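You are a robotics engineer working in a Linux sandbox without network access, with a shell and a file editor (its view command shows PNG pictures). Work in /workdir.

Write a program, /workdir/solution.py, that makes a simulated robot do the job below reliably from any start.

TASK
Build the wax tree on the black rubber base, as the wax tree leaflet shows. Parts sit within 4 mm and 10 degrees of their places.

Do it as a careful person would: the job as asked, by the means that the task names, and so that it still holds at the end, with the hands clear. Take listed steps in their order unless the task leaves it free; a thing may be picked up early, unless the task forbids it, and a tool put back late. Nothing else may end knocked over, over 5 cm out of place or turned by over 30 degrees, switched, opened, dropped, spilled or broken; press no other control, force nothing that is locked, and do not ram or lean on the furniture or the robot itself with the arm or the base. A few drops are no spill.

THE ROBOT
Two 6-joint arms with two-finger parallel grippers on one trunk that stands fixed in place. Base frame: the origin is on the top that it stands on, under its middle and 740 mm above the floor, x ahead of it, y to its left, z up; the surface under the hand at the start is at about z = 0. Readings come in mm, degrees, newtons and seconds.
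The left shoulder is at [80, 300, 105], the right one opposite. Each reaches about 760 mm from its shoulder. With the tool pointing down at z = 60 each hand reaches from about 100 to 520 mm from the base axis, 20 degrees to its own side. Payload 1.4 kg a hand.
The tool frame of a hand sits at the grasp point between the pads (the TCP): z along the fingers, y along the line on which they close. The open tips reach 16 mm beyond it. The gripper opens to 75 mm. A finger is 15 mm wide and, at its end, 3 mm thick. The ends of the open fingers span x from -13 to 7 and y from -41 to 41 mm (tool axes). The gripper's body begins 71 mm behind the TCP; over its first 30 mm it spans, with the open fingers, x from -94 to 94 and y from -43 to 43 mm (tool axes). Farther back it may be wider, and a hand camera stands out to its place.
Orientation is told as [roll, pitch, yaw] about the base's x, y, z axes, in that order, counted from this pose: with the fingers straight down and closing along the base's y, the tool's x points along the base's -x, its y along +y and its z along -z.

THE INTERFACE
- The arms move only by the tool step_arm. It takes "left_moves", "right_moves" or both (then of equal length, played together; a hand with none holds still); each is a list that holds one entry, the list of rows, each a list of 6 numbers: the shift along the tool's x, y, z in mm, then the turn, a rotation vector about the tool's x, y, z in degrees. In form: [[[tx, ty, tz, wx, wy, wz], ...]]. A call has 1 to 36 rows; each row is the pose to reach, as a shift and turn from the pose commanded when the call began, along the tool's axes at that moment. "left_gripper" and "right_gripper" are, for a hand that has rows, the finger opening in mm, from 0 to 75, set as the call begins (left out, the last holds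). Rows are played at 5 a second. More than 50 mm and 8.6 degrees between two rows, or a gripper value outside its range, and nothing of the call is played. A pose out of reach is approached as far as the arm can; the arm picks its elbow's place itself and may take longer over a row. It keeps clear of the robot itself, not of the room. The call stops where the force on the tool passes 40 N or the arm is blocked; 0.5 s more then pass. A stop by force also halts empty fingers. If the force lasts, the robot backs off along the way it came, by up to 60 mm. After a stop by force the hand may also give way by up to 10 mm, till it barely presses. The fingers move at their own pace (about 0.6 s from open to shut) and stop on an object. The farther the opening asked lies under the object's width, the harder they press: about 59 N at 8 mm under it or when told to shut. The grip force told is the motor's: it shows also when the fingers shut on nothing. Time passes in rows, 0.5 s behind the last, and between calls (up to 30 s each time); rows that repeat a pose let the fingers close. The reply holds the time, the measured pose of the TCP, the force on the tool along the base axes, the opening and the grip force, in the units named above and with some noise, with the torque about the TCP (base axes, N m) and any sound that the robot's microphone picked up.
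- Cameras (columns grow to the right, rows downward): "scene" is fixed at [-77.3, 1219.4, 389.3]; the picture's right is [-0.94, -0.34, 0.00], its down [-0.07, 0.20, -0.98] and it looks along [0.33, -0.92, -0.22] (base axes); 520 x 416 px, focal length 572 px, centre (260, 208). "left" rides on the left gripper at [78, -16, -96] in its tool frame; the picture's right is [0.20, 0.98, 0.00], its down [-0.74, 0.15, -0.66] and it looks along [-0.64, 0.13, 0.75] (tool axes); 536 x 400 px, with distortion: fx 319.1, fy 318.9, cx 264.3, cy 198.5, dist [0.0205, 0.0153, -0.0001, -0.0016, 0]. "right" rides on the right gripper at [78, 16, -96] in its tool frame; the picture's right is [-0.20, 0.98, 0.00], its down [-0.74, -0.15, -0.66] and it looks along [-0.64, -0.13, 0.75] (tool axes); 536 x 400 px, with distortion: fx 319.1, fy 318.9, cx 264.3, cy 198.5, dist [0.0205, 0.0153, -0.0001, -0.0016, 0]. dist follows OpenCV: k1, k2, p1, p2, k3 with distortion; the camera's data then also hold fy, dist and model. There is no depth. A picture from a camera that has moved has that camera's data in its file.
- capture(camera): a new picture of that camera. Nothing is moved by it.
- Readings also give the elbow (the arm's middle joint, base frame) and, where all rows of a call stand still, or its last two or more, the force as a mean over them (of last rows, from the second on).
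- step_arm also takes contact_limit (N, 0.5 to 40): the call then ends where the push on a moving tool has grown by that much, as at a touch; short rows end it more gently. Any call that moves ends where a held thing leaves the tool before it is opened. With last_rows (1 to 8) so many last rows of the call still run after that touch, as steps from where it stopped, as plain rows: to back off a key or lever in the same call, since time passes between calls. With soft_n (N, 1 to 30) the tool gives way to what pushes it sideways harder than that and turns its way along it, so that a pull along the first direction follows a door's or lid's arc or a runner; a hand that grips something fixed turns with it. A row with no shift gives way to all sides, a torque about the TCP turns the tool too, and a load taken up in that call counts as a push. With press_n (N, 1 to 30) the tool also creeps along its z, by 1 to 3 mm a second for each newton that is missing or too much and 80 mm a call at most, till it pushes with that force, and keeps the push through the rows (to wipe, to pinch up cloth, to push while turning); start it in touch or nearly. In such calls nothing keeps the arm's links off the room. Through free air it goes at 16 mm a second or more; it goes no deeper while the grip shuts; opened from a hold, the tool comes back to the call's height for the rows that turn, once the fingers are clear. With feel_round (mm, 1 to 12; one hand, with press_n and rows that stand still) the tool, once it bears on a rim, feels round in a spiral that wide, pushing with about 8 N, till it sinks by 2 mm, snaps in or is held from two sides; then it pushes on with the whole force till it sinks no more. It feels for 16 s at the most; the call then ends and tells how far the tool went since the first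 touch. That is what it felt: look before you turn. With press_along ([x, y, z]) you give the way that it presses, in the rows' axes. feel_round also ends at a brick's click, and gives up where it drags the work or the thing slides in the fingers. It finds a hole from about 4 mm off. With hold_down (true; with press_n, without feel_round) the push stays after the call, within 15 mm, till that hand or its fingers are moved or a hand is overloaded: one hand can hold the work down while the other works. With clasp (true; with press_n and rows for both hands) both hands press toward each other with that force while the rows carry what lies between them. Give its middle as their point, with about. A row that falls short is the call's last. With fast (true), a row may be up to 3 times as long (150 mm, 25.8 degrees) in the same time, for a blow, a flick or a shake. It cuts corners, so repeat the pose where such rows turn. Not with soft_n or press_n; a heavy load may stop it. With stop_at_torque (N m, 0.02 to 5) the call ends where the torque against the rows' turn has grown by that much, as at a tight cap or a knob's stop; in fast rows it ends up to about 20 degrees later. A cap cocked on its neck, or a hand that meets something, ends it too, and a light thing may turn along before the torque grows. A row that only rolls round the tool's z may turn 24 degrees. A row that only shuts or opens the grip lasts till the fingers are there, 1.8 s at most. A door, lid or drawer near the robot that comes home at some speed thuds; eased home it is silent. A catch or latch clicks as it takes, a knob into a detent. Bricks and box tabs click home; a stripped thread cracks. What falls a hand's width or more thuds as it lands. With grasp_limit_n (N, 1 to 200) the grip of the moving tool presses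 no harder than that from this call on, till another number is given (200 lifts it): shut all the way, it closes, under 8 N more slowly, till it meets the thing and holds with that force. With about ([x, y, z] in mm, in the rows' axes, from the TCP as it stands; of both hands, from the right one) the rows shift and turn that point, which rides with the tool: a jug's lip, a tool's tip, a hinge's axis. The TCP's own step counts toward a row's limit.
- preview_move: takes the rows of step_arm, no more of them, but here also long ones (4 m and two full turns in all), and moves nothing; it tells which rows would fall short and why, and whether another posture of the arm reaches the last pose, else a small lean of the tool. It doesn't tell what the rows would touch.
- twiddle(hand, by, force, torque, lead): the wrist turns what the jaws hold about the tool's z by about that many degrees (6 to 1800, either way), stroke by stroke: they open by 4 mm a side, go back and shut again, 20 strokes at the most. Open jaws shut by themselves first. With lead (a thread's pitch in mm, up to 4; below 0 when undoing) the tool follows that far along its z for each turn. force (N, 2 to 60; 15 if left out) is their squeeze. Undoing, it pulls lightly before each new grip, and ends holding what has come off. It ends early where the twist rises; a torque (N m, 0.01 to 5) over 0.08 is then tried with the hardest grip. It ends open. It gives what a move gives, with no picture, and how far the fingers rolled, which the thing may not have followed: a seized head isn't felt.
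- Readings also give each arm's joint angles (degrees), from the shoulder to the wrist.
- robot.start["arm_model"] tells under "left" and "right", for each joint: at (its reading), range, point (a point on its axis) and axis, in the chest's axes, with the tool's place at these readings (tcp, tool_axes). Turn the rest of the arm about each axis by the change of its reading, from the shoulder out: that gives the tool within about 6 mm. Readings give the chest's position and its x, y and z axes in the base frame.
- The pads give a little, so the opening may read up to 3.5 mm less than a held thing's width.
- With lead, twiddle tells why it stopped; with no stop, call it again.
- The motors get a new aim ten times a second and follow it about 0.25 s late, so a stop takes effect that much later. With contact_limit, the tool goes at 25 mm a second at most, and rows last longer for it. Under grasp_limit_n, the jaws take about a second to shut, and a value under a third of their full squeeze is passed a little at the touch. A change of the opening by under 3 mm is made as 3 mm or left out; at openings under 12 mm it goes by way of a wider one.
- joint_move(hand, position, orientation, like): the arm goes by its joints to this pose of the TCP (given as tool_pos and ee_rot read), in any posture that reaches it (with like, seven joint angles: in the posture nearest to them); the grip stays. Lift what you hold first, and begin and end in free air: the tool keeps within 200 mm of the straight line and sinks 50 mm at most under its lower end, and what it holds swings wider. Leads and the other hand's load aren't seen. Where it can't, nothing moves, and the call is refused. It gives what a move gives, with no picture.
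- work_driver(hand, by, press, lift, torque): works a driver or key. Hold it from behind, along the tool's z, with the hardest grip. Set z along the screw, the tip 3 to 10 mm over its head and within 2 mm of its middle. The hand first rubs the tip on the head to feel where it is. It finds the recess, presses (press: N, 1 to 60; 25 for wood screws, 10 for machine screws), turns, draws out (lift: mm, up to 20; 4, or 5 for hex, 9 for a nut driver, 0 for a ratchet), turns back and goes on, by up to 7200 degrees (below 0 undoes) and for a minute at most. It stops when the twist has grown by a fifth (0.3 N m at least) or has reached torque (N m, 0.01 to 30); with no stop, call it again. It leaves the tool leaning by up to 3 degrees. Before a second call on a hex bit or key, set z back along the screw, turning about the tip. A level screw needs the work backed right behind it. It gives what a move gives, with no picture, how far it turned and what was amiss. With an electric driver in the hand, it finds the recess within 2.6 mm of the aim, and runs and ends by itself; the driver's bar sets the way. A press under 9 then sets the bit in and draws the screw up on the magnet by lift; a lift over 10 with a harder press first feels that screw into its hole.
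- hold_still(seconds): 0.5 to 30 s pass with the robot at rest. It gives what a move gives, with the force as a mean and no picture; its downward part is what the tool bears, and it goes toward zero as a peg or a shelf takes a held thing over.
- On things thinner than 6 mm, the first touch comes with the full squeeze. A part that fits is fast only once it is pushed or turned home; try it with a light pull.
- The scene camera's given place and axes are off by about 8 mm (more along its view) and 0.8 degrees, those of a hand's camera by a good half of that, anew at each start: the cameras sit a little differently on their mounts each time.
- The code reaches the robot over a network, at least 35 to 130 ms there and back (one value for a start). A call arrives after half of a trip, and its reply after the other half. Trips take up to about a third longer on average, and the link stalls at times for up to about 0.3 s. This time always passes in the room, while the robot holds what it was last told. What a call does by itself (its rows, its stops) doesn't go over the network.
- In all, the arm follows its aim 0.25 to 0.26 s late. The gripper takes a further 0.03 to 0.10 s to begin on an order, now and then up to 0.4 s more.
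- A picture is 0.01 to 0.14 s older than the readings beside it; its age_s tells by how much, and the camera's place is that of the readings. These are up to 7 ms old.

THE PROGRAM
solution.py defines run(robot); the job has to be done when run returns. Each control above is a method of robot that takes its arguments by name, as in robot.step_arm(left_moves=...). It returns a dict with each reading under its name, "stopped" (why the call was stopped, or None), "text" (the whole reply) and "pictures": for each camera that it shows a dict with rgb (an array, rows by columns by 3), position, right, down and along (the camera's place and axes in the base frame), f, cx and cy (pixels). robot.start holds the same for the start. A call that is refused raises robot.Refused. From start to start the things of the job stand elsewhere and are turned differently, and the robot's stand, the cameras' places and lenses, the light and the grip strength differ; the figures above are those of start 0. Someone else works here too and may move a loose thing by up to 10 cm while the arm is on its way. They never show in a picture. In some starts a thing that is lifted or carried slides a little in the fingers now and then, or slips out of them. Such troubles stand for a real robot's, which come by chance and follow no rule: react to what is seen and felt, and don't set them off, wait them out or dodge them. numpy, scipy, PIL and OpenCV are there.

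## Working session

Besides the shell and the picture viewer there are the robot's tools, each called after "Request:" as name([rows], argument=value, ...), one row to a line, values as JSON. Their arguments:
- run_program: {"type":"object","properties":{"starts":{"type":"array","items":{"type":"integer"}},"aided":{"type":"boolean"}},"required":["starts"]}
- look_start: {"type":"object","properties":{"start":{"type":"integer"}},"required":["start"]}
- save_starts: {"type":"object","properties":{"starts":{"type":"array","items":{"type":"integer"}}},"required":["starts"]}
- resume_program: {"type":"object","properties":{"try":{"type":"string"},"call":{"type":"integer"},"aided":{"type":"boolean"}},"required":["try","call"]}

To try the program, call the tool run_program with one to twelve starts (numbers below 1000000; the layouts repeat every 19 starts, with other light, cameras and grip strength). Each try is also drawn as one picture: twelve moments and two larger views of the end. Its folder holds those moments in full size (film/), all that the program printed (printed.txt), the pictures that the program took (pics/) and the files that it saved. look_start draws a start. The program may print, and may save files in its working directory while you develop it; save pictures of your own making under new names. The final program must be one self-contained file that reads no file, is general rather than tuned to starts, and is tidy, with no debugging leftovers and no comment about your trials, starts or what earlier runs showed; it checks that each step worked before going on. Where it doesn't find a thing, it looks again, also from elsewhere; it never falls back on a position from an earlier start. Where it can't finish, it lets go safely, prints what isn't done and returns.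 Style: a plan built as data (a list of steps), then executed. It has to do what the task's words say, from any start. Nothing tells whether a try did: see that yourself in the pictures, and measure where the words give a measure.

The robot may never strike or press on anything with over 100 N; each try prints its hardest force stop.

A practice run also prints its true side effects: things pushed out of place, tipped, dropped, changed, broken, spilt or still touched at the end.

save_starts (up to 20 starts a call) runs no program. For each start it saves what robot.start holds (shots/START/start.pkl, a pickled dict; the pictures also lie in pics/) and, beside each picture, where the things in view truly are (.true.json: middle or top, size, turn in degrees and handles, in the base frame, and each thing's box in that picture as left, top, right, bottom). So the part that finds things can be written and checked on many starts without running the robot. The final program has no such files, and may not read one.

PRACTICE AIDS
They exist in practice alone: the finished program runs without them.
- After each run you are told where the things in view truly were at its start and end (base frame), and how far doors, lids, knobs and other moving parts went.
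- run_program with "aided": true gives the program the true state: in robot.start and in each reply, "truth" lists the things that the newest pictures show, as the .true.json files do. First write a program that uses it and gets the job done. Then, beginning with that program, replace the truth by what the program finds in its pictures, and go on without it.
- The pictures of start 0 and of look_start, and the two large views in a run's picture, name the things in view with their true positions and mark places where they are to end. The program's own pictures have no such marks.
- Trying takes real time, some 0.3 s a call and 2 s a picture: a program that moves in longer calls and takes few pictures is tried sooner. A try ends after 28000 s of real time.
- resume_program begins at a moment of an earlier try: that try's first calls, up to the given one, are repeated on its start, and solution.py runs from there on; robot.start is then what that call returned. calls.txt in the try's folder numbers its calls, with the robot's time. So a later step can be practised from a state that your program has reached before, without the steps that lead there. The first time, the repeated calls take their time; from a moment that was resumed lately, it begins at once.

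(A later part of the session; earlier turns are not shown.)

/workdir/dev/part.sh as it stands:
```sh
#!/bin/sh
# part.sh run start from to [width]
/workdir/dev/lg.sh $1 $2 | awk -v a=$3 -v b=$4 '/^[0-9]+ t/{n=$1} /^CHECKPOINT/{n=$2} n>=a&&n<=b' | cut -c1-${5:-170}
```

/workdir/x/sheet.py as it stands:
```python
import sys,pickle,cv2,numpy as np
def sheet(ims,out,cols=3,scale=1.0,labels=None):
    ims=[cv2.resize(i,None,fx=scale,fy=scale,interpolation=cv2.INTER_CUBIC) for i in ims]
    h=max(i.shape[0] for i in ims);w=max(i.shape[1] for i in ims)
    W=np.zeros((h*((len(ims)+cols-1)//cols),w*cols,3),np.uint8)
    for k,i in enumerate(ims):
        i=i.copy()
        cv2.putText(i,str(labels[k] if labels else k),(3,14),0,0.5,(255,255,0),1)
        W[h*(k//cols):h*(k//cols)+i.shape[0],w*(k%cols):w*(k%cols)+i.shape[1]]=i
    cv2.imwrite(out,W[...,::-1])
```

```bash
cd /workdir && cat src/i_skills.py
```

```text
# ---------------------------------------------------------------- picking and putting

Transfer = namedtuple('Transfer', 'cost arm thing grasp width seat', defaults=[None] * 5)
NO_TRANSFER = Transfer(np.inf)
Offset = namedtuple('Offset', 'beside height tilt twist')


def cheapest(transfers):
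    return min(transfers, key=lambda transfer: transfer.cost, default=NO_TRANSFER)


class Seat(namedtuple('Seat', 'parent pose play datum', defaults=[180, None])):
    """Where a part belongs: a pose on another thing or on the table, and the twist that it may have there.
    With a datum, the pose counts as if the parent were in line with that thing."""

    @property
    def fineness(self):
        """The twist to aim for."""
        return 0.3 + self.play / 6

    def place(self):
        below = self.parent.place() if self.parent else np.eye(4)
        twist = Seat(None, below).offset(self.datum).twist if self.datum else 0
        return below @ turn(twist * Z) @ self.pose

    def turns(self, thing):
        """The seats in which a thing looks as it does in this one; if it sits there already, the nearest alone."""
        seats = [self._replace(pose=self.pose @ turn(yaw * Z)) for yaw in range(0, 360, thing.kind.period or 20)]
        if self.parent and thing.parent is self.parent:
            return [min(seats, key=lambda seat: norm(seat.pose - thing.pose))]
        return seats

    def offset(self, thing):
        pose = inv(self.place()) @ thing.place()
        return Offset(norm(pose[:2, 3]), pose[2, 3], lean(pose), wrap(heading(pose[:3, 0]), thing.kind.period or 1))

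    def distance(self, thing):
        return norm(self.offset(thing))

    def has_home(self, thing):
        """Whether a thing is all the way in, however it is twisted."""
        beside, height, tilt, _ = self.offset(thing)
        return max(beside, abs(height)) < 2.5 and tilt < 12

    def holds(self, thing):
        """Whether a thing sits within the 4 mm and 10 degrees that are asked for."""
        beside, height, tilt, twist = self.offset(thing)
        return np.hypot(beside, height) < 4 and max(tilt, abs(twist)) < 10


class Fitter(Pilot):
    """Takes parts and sets them into their seats."""

    ROOM_TO_PICK, ROOM_ON_TREE = 24, 12  # how much wider than a part the fingers open
    SQUEEZE, TOUCH = 30, 4  # N
    CREEP = [0.2, 0.05, 0.2, 0.4, 1, 0.4]  # how a part may shift between the pads as it is pulled or pushed

    def hold_costs(self, arm, poses, opening, balls):
        """How awkward it is to work in each pose; infinite where it can't be done."""
        joints = arm.solve(poses)
        costs, left = np.full(poses.shape[:-2], np.inf), leeway(joints)
        can = left > 4
        if can.any():
            clear, corners = self.clearance(arm, joints[can], opening, balls, False), self.corners(arm, joints[can], opening, False)
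            body, scrape = carry(poses[can], HAND.points)[..., 2].min(1), (self.ground.height(corners) - corners[..., 2]).max(1)
            wants = np.maximum([9 - clear, 40 - body, scrape, 25 - self.room(corners), 80 - joints[can][:, 2]], 0)
            cost = (30 / left[can] + [1 / 3, 1 / 60, 1 / 3, 1 / 15, 1 / 150] @ wants ** 2
                    + 3 * (norm(poses[can][:, :3, 3] - arm.stand[:3, 3], axis=1) / 400) ** 4)
            costs[can] = np.where((clear > 1) & (body > 2), cost, np.inf)
        return costs

    def gape(self, thing, width):
        return width + (self.ROOM_ON_TREE if thing.parent else self.ROOM_TO_PICK)

    @staticmethod
    def grasps(kind, grip, place):
        """The tool's poses on a part for one of its grips, with the tips off the ground, and how awkward each is."""
        choices = grid(grip.headings, range(-60, 76, 5) if lean(place) < 30 else range(-120, 121, 3))
        poses = place @ grasp_pose(grip.height, *choices.T)
        tips = carry(poses, grid((-7, 7), (-grip.width / 2 - 12, grip.width / 2 + 12), [15.3]))[..., 2].min(1)
        heights = carry(place, kind.shape.points)[:, 2]
        rise = np.maximum(heights.min() + min(0.13 * np.ptp(heights), 3) - tips, 0)
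        poses[:, 2, 3] += rise
        good = np.abs(poses[:, 2, 1]) < 0.2
        return inv(place) @ poses[good], (grip.cost + rise + np.minimum(((choices[:, 1] - 22) / 14) ** 2, 25))[good]

    def transfers(self, thing, place, seats, grips=None):
        """For each seat the easiest way to get a thing into it from a place with one grasp."""
        best, balls = [NO_TRANSFER] * len(seats), self.obstacles([thing])
        for arm, grip in itertools.product(self.arms, grips or thing.kind.grips):
            grasps, costs = self.grasps(thing.kind, grip, place)
            for tried in thing.tries:
                costs += 8 * np.exp(-((grasps - tried)[:, :3, :3] ** 2).sum((1, 2)) * 2)
            if len(grasps):
                costs += self.hold_costs(arm, place @ grasps, self.gape(thing, grip.width), balls)
            can = np.isfinite(costs)
            if can.any():
                best = [cheapest([rival, self.delivery(arm, thing, grasps[can], costs[can], grip.width, seat, balls)])
                        for rival, seat in zip(best, seats)]
        return best

    def delivery(self, arm, thing, grasps, costs, width, seat, balls):
        """The best of some grasps for working at a seat."""
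        turns = seat.turns(thing)
        poses = np.array([turned.place() for turned in turns])[:, None] @ grasps
        costs = costs + self.hold_costs(arm, poses, width + self.ROOM_ON_TREE, balls)
        way, grasp = np.unravel_index(costs.argmin(), costs.shape)
        return Transfer(costs.min(), arm, thing, grasps[grasp], width, turns[way])

    def rests(self, thing, pose):
        """Seats on free spots of the table that have a thing as in a pose, but at all headings."""
        balls, shape = self.obstacles([thing] + self.borne(thing)), thing.kind.shape
        pose = shift(-np.r_[carry(pose, shape.middle)[:2], carry(pose, shape.points)[:, 2].min()]) @ pose
        points, seats = Ground.POINTS, []
        space = np.min([self.ground.margins, self.room(points[:, None]) - 40,
                        (cdist(points, balls[:, :3]) - balls[:, 3]).min(1)], axis=0) - shape.radius
        merits = np.minimum(space, 40) - np.abs(points[:, 0] - 320) / 8 - norm(points - thing.middle(), axis=1) / 20
        for _ in range(4):
            if space.max() > 8:
                spot = points[space > 8][merits[space > 8].argmax()]
                seats += [Seat(None, shift(spot) @ turn(yaw * Z) @ pose) for yaw in range(0, 360, 30)]
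                space[norm(points - spot, axis=1) < 100] = 0
        return seats

    def relay(self, thing, seats):
        """The transfer to the place on the table from which a thing is best brought to one of its seats."""
        firsts = self.transfers(thing, thing.place(), self.rests(thing, thing.place()))
        return cheapest(first._replace(cost=first.cost + cheapest(self.transfers(thing, first.seat.pose, seats)).cost)
                        for first in firsts if first.cost < np.inf)

    def servo(self, arm, look, goal, point, tolerance, patience=30):
        """Nudges an arm till `look()` shows it in the posture `goal()`. The tolerance widens as the tries go by."""
        for tries in range(patience):
            look()
            rates = arm.strictness(point, tolerance)
            error = norm(rates @ (goal() - arm.joints))
            if error > 12 and tries > 3:
                break
            if error < 1.3 + 1.5 * tries / patience or not arm.mend(goal(), rates):
                return
        raise Trouble(f'the {arm.side} hand does not come to rest at its goal')

    def confirm(self, arms, *things):
        """Looks with some arms, makes sure that their pictures do not speak against some things, and gives all that they show."""
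        judged, seen = [], []
        for arm in arms:
            verdicts = self.look(arm, steady=seen)
            judged += verdicts
            seen += filter(verdicts.get, verdicts)
        for thing in things:
            if thing not in seen and (thing in judged or thing not in self.things):
                raise Trouble(f'the {thing.name} is not where it should be')
        return seen

    def eye(self, arms, target, *things):
        """Like `confirm`, but the target, or some of the stack that it belongs to, has to be seen."""
        if not any(seen.stack()[-1] is target.stack()[-1] for seen in self.confirm(arms, target, *things)):
            self.judge(target.stack()[-1], False, arms[0].camera.place()[:3, 3])
            raise Trouble(f'the {target.name} is not in sight')

    def shake(self, thing):
        """Allows for what a touch may have done to a thing and to all below it."""
        for each in thing.stack():
            each.loosen(self.jolt(each) * (0.05 if each.parent else 0.005))

    def approach(self, arm, thing, grasp, width):
        """Brings the open fingers down round a thing."""
        def goal(height):
            return raised(arm.solve(thing.place() @ grasp), height)

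        thing.tries.append(grasp)
        self.travel(arm, goal(65), self.gape(thing, width))
        for look, height in (self.confirm, 32), (self.eye, 3):
            look([arm], thing)
            arm.glide(goal(height), pace=0.6)

    def seize(self, arm, thing, grasp, width):
        """Shuts the fingers on the thing between them; on the tree it does so gently."""
        self.servo(arm, lambda: self.confirm([arm], thing), lambda: arm.solve(thing.place() @ grasp), PINCH,
                   [0.4, 0.4, 1.5, 0.8, 0.8, 2] if thing.parent else [0.9, 0.9, 1.5, 2, 2, 3])
        arm.grip(0, grasp_limit_n=self.TOUCH if thing.parent else self.SQUEEZE)
        self.shake(thing)
        if not width - 4 < arm.opening < width + 4:
            arm.grip(self.gape(thing, width))
            raise Trouble(f'the fingers did not close on the {thing.name}')
        thing.attach(arm.tool)
        arm.held, arm.deliveries = thing, 0
        thing.loosen(self.slide(thing, [0.4, 1.2, 0.4, 2, 1.5, 3]))
        self.confirm([arm], thing)

    def pick(self, arm, thing, grasp, width):
        seated = bool(thing.parent)
        self.approach(arm, thing, grasp, width)
        self.seize(arm, thing, grasp, width)
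        if seated:
            arm.grip(0, grasp_limit_n=self.SQUEEZE)
        arm.lift(55)
        thing.loosen(self.slide(thing, self.CREEP))
        self.confirm([arm], thing)

    def move(self, arm, thing, grasp, width, seat):
        self.pick(arm, thing, grasp, width)
        self.deliver(arm, [seat])

    def straighten(self, arm, thing, grasp, width, seat):
        """Turns a part in its seat till it is in line, unless a close look shows that it is."""
        self.approach(arm, thing, grasp, width)
        self.confirm([arm], thing)
        if abs(seat.offset(thing).twist) > seat.play:
            (self.square if thing.kind.foot else self.turn_back)(arm, thing, grasp, width, seat)
        self.leave([arm], thing)

    def square(self, arm, thing, grasp, width, seat):
        """Lets the pads bring a pattern into line without gripping it."""
        self.servo(arm, lambda: self.look(arm), lambda: arm.solve(seat.place() @ grasp), PINCH, [0.6, 0.6, 1.5, 1.5, 1.5, 1.5])
        for opening in width + 4, width, width + 4, self.gape(thing, width):
            arm.grip(opening, grasp_limit_n=self.TOUCH)
        thing.pose = seat.pose
        thing.loosen(2 * self.jolt(thing))

    def turn_back(self, arm, thing, grasp, width, seat):
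        self.seize(arm, thing, grasp, width)
        place = shift(Z / 2) @ seat.place()
        with suppress(Trouble):
            self.servo(arm, lambda: self.look(arm), lambda: arm.solve(place @ inv(thing.pose)), thing.pose[:3, 3],
                       [0.5, 0.5, 1, 0.6, 0.6, seat.fineness])
        self.release(arm, seat)

    def deliver(self, arm, seats):
        """Brings the held thing to the easiest of some seats. If this grasp is no good for that, it goes on the table."""
        thing = arm.held

        def best(choices):
            return cheapest(self.delivery(arm, thing, inv(thing.pose)[None], 0, arm.opening, seat, self.obstacles(self.load(arm)))
                            for seat in choices)

        arm.deliveries += 1
        transfer = best(seats if arm.deliveries < 4 else [])
        if transfer.cost == np.inf and arm.deliveries > 1:
            transfer = best(self.rests(thing, np.eye(4)))
        if transfer.cost == np.inf and arm.deliveries > 1:
            transfer = best(self.rests(thing, thing.place()))
        if transfer.cost == np.inf:
            raise Trouble(f'the {thing.name} sits badly in the hand')
        if transfer.seat.parent:
            self.put(arm, transfer.seat)
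        else:
            self.lay(arm, transfer.seat)

    def release(self, arm, seat):
        """Lets go in two stages, so that the part sinks into its seat between the pads."""
        thing = arm.held
        for opening in arm.opening + np.array([3.3, self.ROOM_ON_TREE]):
            arm.grip(opening)
        arm.held = None
        thing.attach(seat.parent)
        thing.pose = shift((seat.pose - thing.pose)[2, 3] * Z) @ thing.pose
        thing.loosen(variance([0.3, 0.3, 2, 3, 3, 3] if seat.parent else [1.5, 1.5, 1.5, 3, 3, 3]))

    def leave(self, arms, thing):
        """Takes the first arm's open hand off a part on the tree, and sees how the part sits."""
        self.shake(thing.parent)
        self.confirm(arms)
        arms[0].lift(50)
        self.shake(thing)
        for below in thing.stack()[1:-1]:
            below.come_to_rest()
        self.eye(arms, thing.parent, thing)

    def lose(self, arm, seats):
        """Gives up the thing that has left a hand. If it was over a seat, it is looked for there first."""
        thing, arm.held = arm.held, None
        for seat in sorted(seats, key=lambda seat: seat.distance(thing))[:1]:
            if seat.offset(thing).beside < 5:
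                thing.attach(seat.parent)
                thing.pose, thing.misses = seat.pose, [Z]
                return
        self.forget(thing)

    def lay(self, arm, seat):
        """Lays the held thing down on the table."""
        self.travel(arm, raised(arm.solve(seat.pose @ inv(arm.held.pose)), 45))
        self.look(arm)
        arm.glide(raised(arm.solve(seat.pose @ inv(arm.held.pose)), 2), pace=0.4, straight=True)
        self.release(arm, seat)
        arm.lift(55)
        self.look(arm)

    def put(self, arm, seat):
        """Lines the held part up over its seat, lowers it well into it, and lets go. The tree is loose and bears no push."""
        thing, depth = arm.held, arm.held.kind.depth

        def tip():
            return thing.pose[:3, 3]

        def entry():
            return arm.solve(seat.place() @ shift((depth - 1) * Z) @ inv(thing.pose))

        def gap():
            """How far over the rim the part is lined up; the longer the arm's lever, the more its nudges stray."""
            return max(arm.rates(tip())[2, 1] ** 2 / 12, 3)

        def hover(extra=0):
            return entry() + SHOULDER * (1 + gap() + extra) / arm.rates(tip())[2, 1]

        def height():
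            return seat.offset(thing).height

        def look():
            self.eye(eyes, seat.parent, thing)

        def feel():
            thing.loosen(self.slide(thing, self.CREEP))
            self.shake(seat.parent)
            look()

        def enter():
            self.servo(arm, look, hover, tip(), [0.25, 0.25, gap() / 2, 1.3, 1.3, seat.fineness])
            above, level = arm.joints, seat.place()
            for _ in range(3):
                arm.sink(tip(), height() - depth + 4.2)
                feel()
                beside = seat.offset(thing).beside
                tipped = lean(inv(level) @ seat.place()) * bool(thing.kind.foot)  # a stem on a cup's rim tips the wheel
                if height() < depth - max(1.5 + 2 * tipped, 2.5) and beside < 2.5:
                    return True
                if beside > (0.9 if height() > depth - 1.2 else 2.5) or tipped > 0.9:
                    break
            arm.nudge((above - arm.joints) * SHOULDER)
            feel()
            return False

        self.travel(arm, raised(entry(), 45))
        self.confirm([arm], thing, seat.parent)
        eyes = [arm] + self.watch(arm, carry(seat.place(), (depth + 5) * Z), entry())
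        look()
        arm.glide(hover(gap()), pace=0.6, straight=True)
        if not any(enter() for _ in range(4)):
            raise Trouble(f'the {thing.name} does not find its seat')
        for force in [] if thing.kind.foot else [0, 2, 6]:
            if height() < 3.5:
                break
            way = arm.rates(tip())[:3, 1]
            if not force and (height() - 2) * norm(way[:2]) < -way[2]:
                arm.sink(tip(), height() - 2)
            else:
                arm.press(raised(arm.joints, 1 - height()), tip(), force)
            feel()
        self.release(arm, seat)
        self.leave(eyes, thing)
```

```bash
cd /workdir && cat src/j_plan.py; cat dev/util.py dev/devsol.py dev/fresh.py dev/resume.py dev/hp.sh dev/sum.sh
```

```text
# ---------------------------------------------------------------- the job

Step = namedtuple('Step', 'title part count level seats play')
Step.__doc__ = """Sets some parts of one kind. The seats are poses on the part of the trunk at that level, where the base is
at 0. A part that is twisted by more than the play gets straightened."""

CUPS = [spoke @ shift([0, CUP_CIRCLE, 3.4]) for spoke in SPOKES]
PLAN = [
    Step('set the sprue button into the base', 'button', 1, 0, [shift(8.1 * Z)], 60),
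    Step('set the first wheel on the button', 'wheel', 1, 1, [shift(30 * Z) @ turn(yaw * Z) for yaw in range(0, 72, 6)], 8),
    Step('set the rings into the first wheel', 'ring', 5, 2, CUPS, 8.5),
    Step('set the second wheel on the first', 'wheel', 1, 2, [shift(46 * Z)], 4),
    Step('set the crescents into the second wheel', 'crescent', 5, 3, CUPS, 8.5),
    Step('set the third wheel on the second', 'wheel', 1, 3, [shift(46 * Z)], 4),
    Step('set the drops into the third wheel', 'drop', 5, 4, CUPS, 8.5),
    Step('set the star on top', 'star', 1, 4, [shift(46 * Z) @ spoke for spoke in SPOKES], 7),
]


class Builder(Fitter):
    """Works through a plan, and sets right what goes wrong on the way."""

    AWKWARD = 90  # a transfer that costs more may be better made by way of the table
    SPARE_TRIES, TOUCH_UPS, DEAD_ENDS = 25, 2, 3

    def __init__(self, robot, plan):
        super().__init__(robot)
        self.plan, self.touch_ups, self.dead_ends = plan, Counter(), Counter()

    def trunk(self):
        """The base and the parts that are stacked on its axis, from below."""
        bases = sorted(self.loose('base'), key=lambda base: (len(self.borne(base)), len(base.sights)))[-1:]
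        parts = [thing for base in bases for thing in self.borne(base) if not thing.kind.foot]
        return bases + sorted(parts, key=lambda thing: len(thing.stack()))

    def seats(self, step):
        """A step's seats. All along the trunk they are in line with the first wheel."""
        trunk = self.trunk()
        return [Seat(parent, pose, step.play, trunk[2] if step.count == 1 and step.level > 2 else None)
                for parent in trunk[step.level:][:1] for pose in step.seats]

    def cover(self, step):
        """The parts of the trunk that lie over a step's parts."""
        return self.trunk()[step.level + 1 + (step.count == 1):]

    def sitting(self, step):
        """The parts that a step has set so far, with their seats."""
        seats = self.seats(step)
        return {thing: min(seats, key=lambda seat: seat.distance(thing))
                for thing in self.things if seats and thing.parent is seats[0].parent and thing.name == step.part}

    def free(self, step):
        taken = self.sitting(step).values()
        return [seat for seat in self.seats(step) if len(taken) < step.count and not any(seat.pose is each.pose for each in taken)]

    def holds(self, step):
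        return sum(seat.holds(thing) for thing, seat in self.sitting(step).items()) == step.count

    def askew(self, step):
        """The parts of a step that are worth setting right, with their seats. One that is not home gets twice the tries."""
        return {thing: seat for thing, seat in self.sitting(step).items() if not self.cover(step)
                and self.touch_ups[thing] < self.TOUCH_UPS * (abs(seat.offset(thing).twist) > step.play if seat.has_home(thing) else 2)}

    def supply(self, step):
        """The parts off the tree that may serve in a step. A wheel that bears patterns belongs to their tier."""
        patterns = [each.part for each in self.plan if each.level == step.level + 1]
        things = [thing for thing in self.things if thing.name == step.part and thing.proven and not thing.stack()[1:]]
        return ([thing for thing in things if any(each.name in patterns for each in self.borne(thing))]
                or [thing for thing in things if not self.borne(thing)])

    def missing(self, steps):
        """What has yet to be found for some steps."""
        wanted = Counter(['base'] + [step.part for step in steps for _ in range(step.count)])
        return wanted - Counter(thing.name for thing in self.things if thing.proven and (thing.parent or not thing.misses))

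    def outlook(self, step, seat):
        """How awkward the patterns of the later steps will be if this step's part goes into a seat."""
        cost = 0
        for later in self.plan:
            if later.count > 1 and self.loose(later.part):
                parts = sorted(self.loose(later.part), key=lambda thing: thing.pose[0, 3])
                thing, tier = parts[len(parts) // 2], seat.pose @ shift(46 * (later.level - step.level - 1) * Z)
                transfers = self.transfers(thing, thing.pose, [Seat(seat.parent, tier @ pose) for pose in later.seats])
                cost += sum(min(transfer.cost, 60) ** 2 / 30 for transfer in transfers)
        return cost

    def choose(self, step, things, seats):
        """The next transfer: the easiest where there is a choice, and the hardest first where all have to be made."""
        table = [self.transfers(thing, thing.place(), seats) for thing in things]
        by_seat, by_thing = ([best for best in map(cheapest, rows) if best.cost < self.AWKWARD] for rows in (zip(*table), table))
        if not by_seat:
            return cheapest(sum(table, []) + [self.relay(thing, seats) for thing in things])
        if step.count > 1:
            return max(by_seat + by_thing, key=lambda transfer: transfer.cost)
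        return min(by_seat, key=lambda transfer: transfer.cost + (len(by_seat) > 1 and self.outlook(step, transfer.seat)))

    def places_for(self, thing, steps):
        return [seat for step in steps if thing in self.supply(step) and not self.cover(step) for seat in self.free(step)]

    def bring(self, step):
        """Brings one of a step's parts; what covers its seats has to come off first."""
        transfer = NO_TRANSFER
        if self.supply(step) and self.cover(step):
            top = self.cover(step)[-1]
            transfer = cheapest(self.transfers(top, top.place(), self.rests(top, np.eye(4))))
        elif self.supply(step) and self.free(step):
            transfer = self.choose(step, self.supply(step), self.free(step))
        if transfer.cost == np.inf:
            self.dead_ends[step.title] += 1
            raise Trouble(f'no way is seen to {step.title}')
        self.move(*transfer[1:])

    def touch_up(self, step):
        """Sets one of a step's parts right, if that is called for and can be done. Tells whether it was."""
        for thing, seat in self.askew(step).items():
            home, grips = seat.has_home(thing), thing.kind.grips
            transfer, = self.transfers(thing, thing.place(), [seat], grips[:1] if home and thing.kind.foot else grips)
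            if transfer.cost < (self.AWKWARD if home else np.inf):
                self.touch_ups[thing] += 1
                (self.straighten if home else self.move)(*transfer[1:])
                return True
        return False

    def advance(self, steps):
        """Makes the next move that some steps need. Tells whether they need none."""
        due = [step for step in steps if len(self.sitting(step)) < step.count][:1]
        for arm in self.arms:
            if arm.held:
                self.deliver(arm, self.places_for(arm.held, due))
                return False
        for step in due:
            self.bring(step)
        return not due and not any(map(self.touch_up, steps))

    def recover(self):
        """Gets the hands clear after a mishap, and feels whether they still hold anything."""
        for arm in self.arms:
            if arm.held:
                arm.grip(0)
                arm.held.loosen(self.jolt(arm.held))
                if arm.opening < 2:
                    self.lose(arm, self.places_for(arm.held, self.plan))
            balls = self.obstacles(self.load(arm))
            if self.clearance(arm, arm.joints[None], arm.opening, balls)[0] < 15 or arm.tool.place()[2, 3] < 70:
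                arm.lift(45)
            self.look(arm, explore=True)

    def persist(self, action, tries):
        """Repeats an action till it succeeds, and recovers from its troubles. Tells whether it did."""
        for _ in range(tries):
            try:
                if action():
                    return True
            except (Trouble, self.robot.Refused) as trouble:
                print(f'Trying again: {trouble}.')
                with suppress(Trouble, self.robot.Refused):
                    self.recover()
        return False

    def take_stock(self):
        self.survey(lambda: self.loose('leaflet') and not self.missing(self.plan))
        return not self.missing(self.plan)

    def do(self, steps):
        """Does the last of some steps, and sees to it that the earlier ones still hold."""
        def attempt():
            hopeful = [step for step in steps if self.dead_ends[step.title] < self.DEAD_ENDS]
            self.survey(lambda: not self.missing(hopeful))
            return self.advance(hopeful)

        return self.persist(attempt, steps[-1].count + self.SPARE_TRIES)

    def withdraw(self):
        """Puts down what a hand still holds, and folds the arms."""
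        for arm in self.arms:
            if arm.held:
                self.deliver(arm, [])
            self.travel(arm, TUCKED)
        return True

    def build(self):
        """Gives the steps that are not done."""
        for arm in self.arms:
            arm.settle()
            self.look(arm, explore=True)
        self.persist(self.take_stock, 3)
        for count in range(1, len(self.plan) + 1):
            if not self.do(self.plan[:count]):
                break
        self.persist(self.withdraw, 4)
        return [step for step in self.plan if not self.holds(step)]


def run(robot):
    undone = Builder(robot, PLAN).build()
    for step in undone:
        print(f'Not done: {step.title}.')
    if not undone:
        print('The wax tree stands as the leaflet shows it.')
import sys,pickle,time,re
sys.path.insert(0,'/workdir/x');sys.path.insert(0,'/workdir/dev')
import wax
from wax import *
from sheet import sheet
np.set_printoptions(precision=2,suppress=True,linewidth=200)
def overlay(W,arm,pic,sc=2,gamma=.8):
    im=cv2.resize((255*(pic.rgb.clip(0,255)/255)**gamma).astype(np.uint8),None,fx=sc,fy=sc,interpolation=cv2.INTER_CUBIC)
    hands,things=W.solids(arm)
    for t,s in list(things.items())+[(None,h) for h in hands]:
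        P,N=pic.contour(s,W.hiding(arm,t) if t else [])
        c=(255,128,0) if t is None else (255,0,255) if t.misses else (0,255,255) if t.proven else (255,255,255)
        for u in((pic.pixels(carry(s.pose,P))+.5)*sc).astype(int): im[u[1],u[0]]=c;im[u[1],u[0]-1]=c
    return im[::-1,::-1].copy()
def desc(t):
    T=t.place();return f"{t.name}({T[0,3]:.1f},{T[1,3]:.1f},{T[2,3]:.1f} y{heading(T[:3,0]):.0f} l{lean(T):.1f} e{len(t.sights)} m{len(t.misses)})"
class Rec:
    """robot proxy that counts calls and logs replies"""
    def __init__(s,robot):
        s._r=robot;s.start=robot.start;s.Refused=robot.Refused;s.n=0;s.last=robot.start;s.log=[];s.t0=time.time();s.truth=None;s.where={}
    def __getattr__(s,name):
        if name.startswith('_'): raise AttributeError(name)
        def f(**k):
            s.n+=1;r=getattr(s._r,name)(**k)
            if name!='capture': s.last=r
            else: s.truth=r.get('truth')
            ex={a:b for a,b in r.items() if not a.startswith(('left','right','chest','truth','pictures','text','time_s')) and b}
            if ex: print('   !!',s.n,name,ex)
            tx=[l for l in r['text'].splitlines() if not l.startswith(('left_','right_','chest','time_s','truth'))]
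            key=re.sub(r'[-0-9.]','',str(tx)[:150])
            if tx and name=='step_arm' and (key not in s.where or 'short' in key): print('   !!',s.n,str(tx)[:400]);s.where[key]=1
            for t in r.get('truth') or []:
                if 'base' in t['name'] or 'board' in t['name']:
                    p=np.array(t['centre']);q=s.where.get(t['name'],p)
                    if norm(p-q)>1.9: print('   !! moved',s.n,t['name'],q,p)
                    s.where[t['name']]=p
            return r
        return f
    def __getstate__(s): return {'n':s.n}
def snap(W,arm,tag):
    cv2.imwrite(f'o_{W.robot.n:04d}_{arm.side[0]}_{tag}.jpg',overlay(W,arm,W.lastpic)[...,::-1],[1,92])
_cap=World.capture
def cap(s,arm):
    World.lastpic=_cap(s,arm);return World.lastpic
World.capture=cap
def save(W,extra=None):
    pickle.dump((W,extra),open(f'ck_{W.robot.n}.pkl','wb'));print('CHECKPOINT',W.robot.n)
class _Any(tuple):
    def __new__(c,*a): return tuple.__new__(c,a)
class _U(pickle.Unpickler):
    def find_class(s,m,n): return _Any if n=='Step' else super().find_class(m,n)
def unpickle(path):
    W,extra=_U(open(path,'rb')).load();W.plan=wax.PLAN;W.__dict__.setdefault('touch_ups',Counter());W.__dict__.setdefault('dead_ends',Counter());[a.__dict__.setdefault('trail',[]) for a in W.arms];return W,extra
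def load(path,R):
    W,extra=unpickle(path);R.n=W.robot.n;W.robot=R
    for a in W.arms: a.robot=R
    return W,extra
def tree(W):
    o=[]
    for st in PLAN:
        sit=sorted(W.sitting(st).items(),key=lambda p:heading(p[1].pose[:3,3]))
        if sit: o.append(st.part[:2]+' '+' '.join((lambda f:f"{f.twist:+.0f}/{f.tilt:.0f}"+(f"(b{f.beside:.1f} h{f.height:.1f})" if max(f.beside,abs(f.height))>1.5 else ''))(seat.offset(t))+'?'*len(t.misses) for t,seat in sit))
    print('TREE',' | '.join(o))
def instrument(R,every=True):
    ol=World.look;oln=World.learn;ot=World.track;notes=[]
    def learn(s,rates,fit,floor):
        o=oln(s,rates,fit,floor);notes.append(f'{fit.share:.2f}/{fit.count}/{o[1]:.0f}');return o
    def track(s,p,arm,t,*a):
        M,H=t.seen_from(arm.camera);sg=np.sqrt(np.linalg.eigvalsh((H@s.belief.spread@H.T)[:2,:2])[-1])
        n=len(notes);r=ot(s,p,arm,t,*a)
        if len(notes)>n and t.kind.foot and sg>5: notes[-1]+=f'~{sg:.0f}'
        if len(notes)>n: notes[-1]=t.name[:2]+('*' if t.parent and not isinstance(t.parent,Thing) else '')+notes[-1]
        elif r is False: notes.append(t.name[:2]+'MISS')
        return r
    def look(s,arm,explore=False,steady=()):
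        notes.clear();before=list(s.things);seen=ol(s,arm,explore,steady)
        o=f"{R.n} t{R.last['time_s']} look {arm.side[0]} "+' '.join(notes)
        new=[desc(t) for t in s.things if t not in before];lost=[desc(t) for t in before if t not in s.things]
        if new:o+=f' NEW {new}'
        if lost:o+=f' LOST {lost}'
        print(o)
        f=getattr(World,'focus',None)
        if f and f[0] in s.things:
            t,seat=f;M,H=t.seen_from(seat.parent);print('      in seat',six_of(inv(seat.place())@t.place()),'sd',np.sqrt(np.diag(H@s.belief.spread@H.T))[:3],'on',six_of(seat.parent.place()) if seat.parent else '')
        if every: snap(s,arm,'')
        back=inv(arm.camera.place())
        pickle.dump(dict(n=R.n,truth=R.truth,side=arm.side,cam=arm.camera.place(),tools=[(back@a.tool.place(),a.opening) for a in s.arms],things=[(t.name,back@t.place(),seen.get(t),len(t.misses)) for t in s.things]),open('looks.pkl','ab'))
        return seen
    World.look=look;World.learn=learn;World.track=track
    on=Arm.nudge;og=Arm.glide;ogr=Arm.grip;op=Arm.play;om=Arm.mend;osk=Arm.sink;opr=Arm.press;oput=Fitter.put
    def nudge(a,c):
        q=a.joints;tag[0]='nudge';on(a,c);print('      nudge',c,'got',a.joints-q)
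    def glide(a,g,*b,**k):
        tag[0]='glide'
        try: og(a,g,*b,**k)
        finally: print('      glide',a.side,g.round(),'err',a.joints-g,a.tool.place()[:3,3].round(),'F',a.force)
    def mend(a,g,r):
        print('      error',r@(g-a.joints));return om(a,g,r)
    def grip(a,*b,**k):
        tag[0]='grip';ogr(a,*b,**k);print('      grip',b,a.opening,R.last[a.side+'_gripper_force'])
    def sink(a,p,d):
        q=a.joints;tag[0]='sink';osk(a,p,d);print(f'      SINK {d:.1f}',a.joints-q,'F',a.force)
    def press(a,g,p,f):
        q=a.joints;tag[0]='press';opr(a,g,p,f);print('      PRESS',f,g-q,'got',a.joints-q,'F',R.log[-2]['F'])
    def play(a,rows,*b,**k):
        e=dict(n=R.n,side=a.side,tag=tag[0],q0=a.joints,aim0=a.aim,rows=np.vstack(rows),held=a.held and a.held.name)
        op(a,rows,*b,**k);e.update(q1=a.joints,F=a.force);R.log.append(e);pickle.dump(e,open('moves.pkl','ab'))
    def put(s,arm,seat,*b):
        World.focus=(arm.held,seat)
        try: return oput(s,arm,seat,*b)
        finally: World.focus=None
    opick=Fitter.approach;oadv=Builder.advance
    def pick(s,arm,t,g,w,*a):
        print('PICK',R.n,arm.side,desc(t),'width',w,'tilt %.0f'%((180-lean(g))*-np.sign(g[2,0])));opick(s,arm,t,g,w,*a)
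    def advance(s,step):
        save(s);tree(s)
        return oadv(s,step)
    ost=Fitter.straighten
    def straighten(s,arm,t,g,w,seat):
        print('STRAIGHTEN',R.n,t.name,np.array(seat.offset(t)))
        World.focus=(t,seat)
        try: ost(s,arm,t,g,w,seat)
        finally: World.focus=None;print('STRAIGHTENED',R.n,t.name,np.array(seat.offset(t)))
    Fitter.straighten=straighten
    ors=World.respin
    def respin(s,p,t,*a):
        q=t.pose;r=ors(s,p,t,*a)
        if r: print('RESPIN',R.n,t.name,six_of(inv(q)@t.pose)[3:])
        return r
    World.respin=respin
    opk=Fitter.pick
    def pk(s,arm,t,g,w): opk(s,arm,t,g,w);print('in hand',six_of(t.pose@g))
    Fitter.pick=pk
    och=Builder.choose
    def choose(s,*a):
        t=time.time();r=och(s,*a);print('choose cost %.0f'%r.cost,'relay' if r.seat and not r.seat.parent else '','%.1f s'%(time.time()-t));return r
    Builder.choose=choose
    Fitter.approach=pick;Builder.advance=advance
    tag=[''];Arm.nudge=nudge;Arm.glide=glide;Arm.grip=grip;Arm.play=play;Arm.mend=mend;Arm.sink=sink;Arm.press=press;Fitter.put=put
def records(path):
    f=open(path,'rb')
    while True:
        try: yield pickle.load(f)
        except EOFError: return

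import sys; sys.path.insert(0,'/workdir/dev')
from util import *
import traceback
def go(W,first,last=8):
    for count in range(first,last+1):
        if not W.do(W.plan[:count]): break
    W.persist(W.withdraw,4)
    print('Not done',[s.title for s in W.plan if not W.holds(s)])
def run(robot):
    R=Rec(robot);instrument(R)
    try:
        if robot.start['time_s']>0: exec(open('/workdir/dev/resume.py').read(),dict(globals(),R=R))
        else: exec(open('/workdir/dev/fresh.py').read(),dict(globals(),R=R))
    except Exception: traceback.print_exc(file=sys.stdout)
    print('\n'*60+' '*3000)
wax.run(R)
W,_=load('/workdir/runs/022_start10/ck_1125.pkl',R)
for st in PLAN[6:7]*2:
    for t,seat in sorted(W.sitting(st).items(),key=lambda p:heading(p[1].pose[:3,3])):
        tr=W.transfers(t,t.place(),[seat._replace(play=-1)],t.kind.grips[:1])[0]
        print('COST',tr.cost)
        if tr.cost<150:
            W.persist(lambda:W.straighten(*tr[1:]) or True,1) or W.recover()
        tree(W)
#!/bin/sh
# hp.sh run start from to: log with the held part's fits only
sh /workdir/dev/part.sh $1 $2 $3 $4 600 | grep -v -E '^(TREE|CHECK)' | awk '/^[0-9]+ t/{o=$1" "$4; for(i=5;i<=NF;i++) if($i~/\*|MISS|^[0-9]\.[0-9]+\/|LOST|NEW/) o=o" "$i; printf "%s\n",o;next} {print}' | sed 's/  */ /g; s/np.float64//; s/ sd \[[^]]*\]//' | awk '/^[0-9]+ [lr]/{if(p)print p; p=$0;next} /^ in seat/{print p" "substr($0,9);p="";next} {if(p)print p;p="";print}' | cut -c1-${5:-140}
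#!/bin/sh
# sum.sh run [starts]: troubles only
r=$1; shift
for d in ${@:-$(ls -d /workdir/runs/$(printf %03d $r)_* | sed 's/.*start//' | sort -n)}; do echo "== $d  picks $(/workdir/dev/lg.sh $r $d | grep -c ^PICK)"
/workdir/dev/lg.sh $r $d | awk '/^[0-9]+ t/{n=$1} /^PICK/{p=$2" "$3" "substr($4,1,18)} /^Trying|^STRAIGHT|^RESPIN|^Traceback|Error|^wax.Trouble|!!|^Not done|^The /{print n" ["p"] "$0}' | cut -c1-170 | awk '{k=$0; sub(/^[^\]]*\]/,"",k); if(k==last){c++}else{if(c)print "   x"c+1; c=0; print}; last=k} END{if(c)print "   x"c+1}'; /workdir/dev/lg.sh $r $d | grep ^TREE | tail -1 | cut -c1-400; done
```

```bash
cd /workdir/dev && sh hp.sh 24 25 1635 1690 170 | head -90
```

```text
1635 r
choose cost 168 relay 0.6 s
PICK 1635 left drop(322.0,331.8,3.3 y-95 l88.9 e8 m0) width 17 tilt -57
 glide left [ 13. -27. 137. 37. -9. 18.] err [-0.18 -0.01 -0.03 0.16 -0.14 0.07] [290. 333. 83.] F [ 0.1 -0.9 -0.2]
1637 l
 glide left [ 13. -26. 144. 28. -9. 18.] err [ 0.02 0.03 -0.13 0.12 -0.27 0.07] [292. 333. 51.] F [-0.4 0.5 -0.9]
1639 l
 glide left [ 13. -23. 150. 20. -9. 18.] err [ 0.19 -1.09 -1.27 1.34 0.11 0.15] [295. 336. 31.] F [-2. -0.1 6.7]
1641 l
 error [ 1.61 -1.25 -8.71 0.16 -1.14 -0.06]
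 nudge [ 0. 3.53 0. -0.39 -0.45 0. ] got [ 0.09 1.79 -1.12 0.09 -0.02 -0. ]
1643 l
 error [-2.47 -2.03 -8.56 0.23 -1.45 -0.06]
 nudge [ 0. -0. 2.9 -2.35 0. -1.49] got [-0.06 -1.78 1.71 -2. 0.34 -1.48]
1645 l
 error [-3.32 -1.99 -8.78 0.31 -0.54 -0.52]
 nudge [ 0. 2.89 0. 1.01 -0.8 1.83] got [-0.02 0.98 -0.89 1.01 -0.41 1.72]
1647 l
 error [-3.3 -2.09 -8.56 0.11 -1.01 0.01]
 nudge [ 0. 0. 2.77 -1.99 0. -1.43] got [ 0.11 -1.49 1.59 -2.11 0.27 -1.43]
1649 l
 error [-4.68 -2.26 -8.84 0.23 -0.12 -0.45]
 nudge [ 0. 2.71 0. 1.32 -0.36 0. ] got [ 0.09 1. -0.92 0.88 0. 0.02]
1651 l
 error [-5.08 -2.34 -8.76 0.31 -0.57 -0.45]
 nudge [ 0. 2.66 0. 1.47 -0.77 1.72] got [-0.19 1.13 -1.11 1.26 -0.37 1.63]
1653 l
 error [-5.02 -2.29 -8.56 0.09 -1.14 0.09]
 nudge [ 0. -0. 2.62 -1.42 0. -1.3 ] got [-0.04 -1.31 1.28 -1.5 0.37 -1.41]
1655 l
 error [-5.39 -2.3 -8.76 0.21 -0.49 -0.36]
 nudge [ 0. 2.62 0. 1.48 -0.33 0. ] got [ 0. 1.04 -0.97 0.95 0.01 -0.01]
1657 l
 error [-5.76 -2.38 -8.73 0.31 -0.96 -0.36]
 nudge [ 0. 1.05 1.52 0. -0.33 0. ] got [-0. -0.07 0.01 0.01 0. -0. ]
1659 l
 error [-5.78 -2.39 -8.75 0.32 -0.97 -0.36]
 nudge [ 0. 1.05 1.53 0. -0.34 0. ] got [ 0.01 0.01 -0.01 -0.01 0. 0. ]
1661 l
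 error [-5.89 -2.43 -8.76 0.33 -0.97 -0.36]
 nudge [ 0. 1.01 1.56 -0. -0.34 0. ] got [ 0. -0.01 0.03 -0.08 -0.01 -0.01]
1663 l
 error [-5.97 -2.42 -8.75 0.33 -0.94 -0.36]
 nudge [ 0. 0.98 1.57 0. -0.33 0. ] got [ 0.03 -0. -0.01 0.01 -0.08 0.11]
1665 l
 error [-6.02 -2.48 -8.76 0.34 -0.95 -0.34]
 nudge [ 0. 0.96 1.59 -0. -0.34 0. ] got [-0. -0.02 0.03 -0.03 -0. -0. ]
1667 l
 error [-6.13 -2.48 -8.77 0.34 -0.93 -0.34]
 nudge [ 0. 0.93 1.62 0. -0.34 0. ] got [-0. -0.07 0.06 -0.09 0.02 -0.01]
1669 l
 error [-6.2 -2.45 -8.76 0.33 -0.89 -0.35]
 nudge [ 0. 0.89 1.63 0. -0.32 0. ] got [-0. 0.01 0.03 -0.07 -0. -0. ]
1671 l
 error [-6.28 -2.45 -8.75 0.32 -0.88 -0.34]
 nudge [ 0. 0.86 1.65 0. -0.32 0. ] got [ 0.06 0.01 -0.01 -0.01 -0.02 0.02]
1673 l
 error [-6.38 -2.49 -8.75 0.32 -0.87 -0.33]
 nudge [ 0. 0.82 1.68 0. -0.32 0. ] got [-0.06 -0.04 0.04 -0.05 0.01 -0.02]
1675 l
 error [-6.49 -2.48 -8.75 0.3 -0.85 -0.34]
 nudge [ 0. 0.78 1.71 0. -0.32 0. ] got [-0.02 -0.06 0.05 -0.05 -0.01 0.02]
1677 l
 error [-6.55 -2.48 -8.76 0.29 -0.82 -0.33]
 nudge [ 0. 0.76 1.72 0. -0.31 0. ] got [ 0.01 -0.04 0.07 -0.11 0.02 -0. ]
1679 l
 error [-6.6 -2.46 -8.76 0.29 -0.78 -0.33]
 nudge [ 0. 0.74 1.74 0. -0.31 0. ] got [-0.01 0.01 -0.01 -0.01 -0.01 -0.01]
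1681 l
 error [-6.67 -2.45 -8.78 0.29 -0.78 -0.33]
 nudge [ 0. 0.72 1.75 0. -0.3 0. ] got [ 0.09 -0.2 0.2 -0.2 -0.02 0.07]
1683 l
 error [-6.66 -2.48 -8.77 0.27 -0.68 -0.32]
 nudge [ 0. 0.71 1.75 0. -0.31 0. ] got [ 0.14 -0.18 0.21 -0.29 -0.06 0.02]
1685 l
 error [-6.73 -2.52 -8.76 0.26 -0.56 -0.31]
 nudge [ 0. 0.66 1.78 0. -0.31 0. ] got [-0. -0.44 0.47 -0.52 -0.01 -0.01]
1687 l
 error [-6.66 -2.5 -8.77 0.21 -0.32 -0.31]
 nudge [ 0. 2.44 0. 1.84 -0.31 0. ] got [ 0.08 1.12 -1.11 1.11 -0. 0.03]
1689 l
 error [-7.05 -2.57 -8.72 0.31 -0.85 -0.3 ]
 nudge [ 0. 0.57 1.84 0. -0.31 0. ] got [-0.14 -0.59 0.52 -0.51 0.05 -0.09]
```

```bash
cd /workdir/dev && python sh.py 24:25 4 0.45 1636-1700 | tail -3; cat sh.py; grep -n -i -A30 'end' ../runs/024_start25/*.txt | grep -i drop | tail -12; ls ../runs/024_start25 | grep -v -E '^(o_|ck_)'
```

```text
import sys,glob,cv2
sys.path.insert(0,'/workdir/x')
from sheet import sheet
# usage: sh.py run:start cols scale n1 n2 ... (or a-b)
r,s=(sys.argv[1].split(':')+['*'])[:2]
run=glob.glob(f'/workdir/runs/{int(r):03d}_start{s}')[0]
allf={int(f.split('/o_')[1][:4]):f for f in glob.glob(run+'/o_*')}
ns=[]
for a in sys.argv[4:]:
    lo,hi=(a.split('-')*2)[:2];ns+=[n for n in sorted(allf) if int(lo)<=n<=int(hi)]
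sheet([cv2.imread(allf[n])[...,::-1] for n in ns],'/workdir/v/a.png',int(sys.argv[2]),float(sys.argv[3]),[str(n) for n in ns])
calls.txt
film
film.png
looks.pkl
moves.pkl
pics
printed.txt
solution.py
```

```bash
cd /workdir/dev && sh hp.sh 24 25 1808 1822 170 | head -30; sh hp.sh 24 25 1980 1996 170 | head -30; python sh.py 24:25 3 0.6 1639-1641 1690-1691 1814-1817 1986-1987
```

```text
1808 r crMISS 0.95/66/1 NEW LOST
choose cost 177 relay 0.5 s
PICK 1808 left drop(321.9,331.7,3.1 y-95 l89.6 e9 m0) width 17 tilt -60
 glide left [ 12. -24. 125. 43. -6. 14.] err [ 0.09 -0.04 0.06 0.02 0.01 0.01] [313. 341. 134.] F [-0.2 -0.4 -0.2]
 glide left [ 12. -25. 135. 38. -8. 18.] err [ 0.21 0.05 0.06 -0.04 0.14 -0.01] [292. 336. 84.] F [-0.6 -0.7 -0.1]
1811 l
 glide left [ 12. -24. 142. 30. -8. 18.] err [ 0.14 0.12 -0.36 0.49 0.23 -0.01] [292. 335. 51.] F [ 0.3 -0.4 0.5]
1813 l
 glide left [ 12. -21. 147. 22. -8. 18.] err [ 0.27 -1.04 -1.65 2.57 0.27 -0.03] [292. 336. 31.] F [-3. -0.5 7.6]
1815 l
 error [ 5.8 -0.92 -8.77 0.21 -1.63 -0.12]
 nudge [ 0. 3.97 0. -1.41 -0.59 0. ] got [ 0.11 2.08 -1.13 -0.61 -0.01 -0. ]
1817 l
 error [-1.96 -2.4 -8.5 0.2 -1.6 -0.12]
 nudge [-0.22 0. 2.94 -2.46 -0.27 0. ] got [ 0.07 -1.69 1.53 -1.47 -0.03 0.09]
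1819 l
 error [-1.67 -2.39 -8.52 0.06 -0.83 -0.11]
 nudge [ 0. 3.05 -0. 0.49 -0.59 0. ] got [ 0.15 1.28 -1.18 1.11 0.02 0.02]
1821 l
 error [-2.03 -2.43 -8.5 0.16 -1.42 -0.1 ]
 nudge [-0.22 -0. 2.92 -2.41 -0.27 0. ] got [-0.23 -1.59 1.55 -1.53 0.07 -0.03]
1980 l
choose cost 179 relay 0.7 s
PICK 1980 left drop(321.8,331.6,3.1 y-95 l89.7 e9 m0) width 17 tilt -114
 glide left [25. 26. 91. 85. 3. 11.] err [-0.06 -0.16 0.15 0.05 0.12 -0.13] [273. 413. 82.] F [-0.8 0.2 -0.6]
 glide left [ 5. 26. 91. 85. 3. 11.] err [-0.02 -0.36 0.63 -0.09 -0.36 -0.4 ] [298. 331. 82.] F [-1.6 -1.1 -0.7]
1983 l
 glide left [ 5. 28. 96. 78. 4. 11.] err [ 0.06 -0.12 -0.11 0.13 -0.03 0.39] [300. 334. 51.] F [ 0.3 -0.1 -0.8]
1985 l
 glide left [ 5. 30. 99. 72. 3. 11.] err [ 0.03 -0.51 -0.95 2.48 0.14 -0.23] [297. 334. 31.] F [ 3.1 -1.2 6.8]
1987 l 0.96/80/28
 error [ 9.09 0.25 -8.95 2.25 -2.23 -0.29]
 nudge [-1.81 2.63 -0. -1.75 3.1 -3.11] got [-2.24 1.29 -0.33 0.48 3.8 -3.63]
1989 l
 error [ 8.75 0.45 -7.78 1.01 -2.79 -0.15]
 nudge [ 0. -0. 1.73 -3.62 0.11 0. ] got [-0.09 -0.61 0.63 -0.59 0.19 -0.02]
1991 l
 error [ 9.73 -0.15 -7.89 1.8 -2.65 -0.13]
 nudge [ 0. 1.8 -0. -2.01 0.76 -3.45] got [-0.05 0.53 -0.37 0.21 0.97 -3.87]
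1993 l
 error [ 8.59 0.02 -7.25 0.67 -2.35 -1.17]
 nudge [ 0. 1.69 0. -1.74 0. 0. ] got [-0. 0.38 -0.33 0.37 0.01 -0.01]
1995 l
 error [ 8.67 0.02 -7.39 0.8 -2.57 -1.19]
 nudge [ 0. 1.72 0. -1.77 0. -0.1 ] got [ 0.01 0.46 -0.41 0.44 0. -0.1 ]
```

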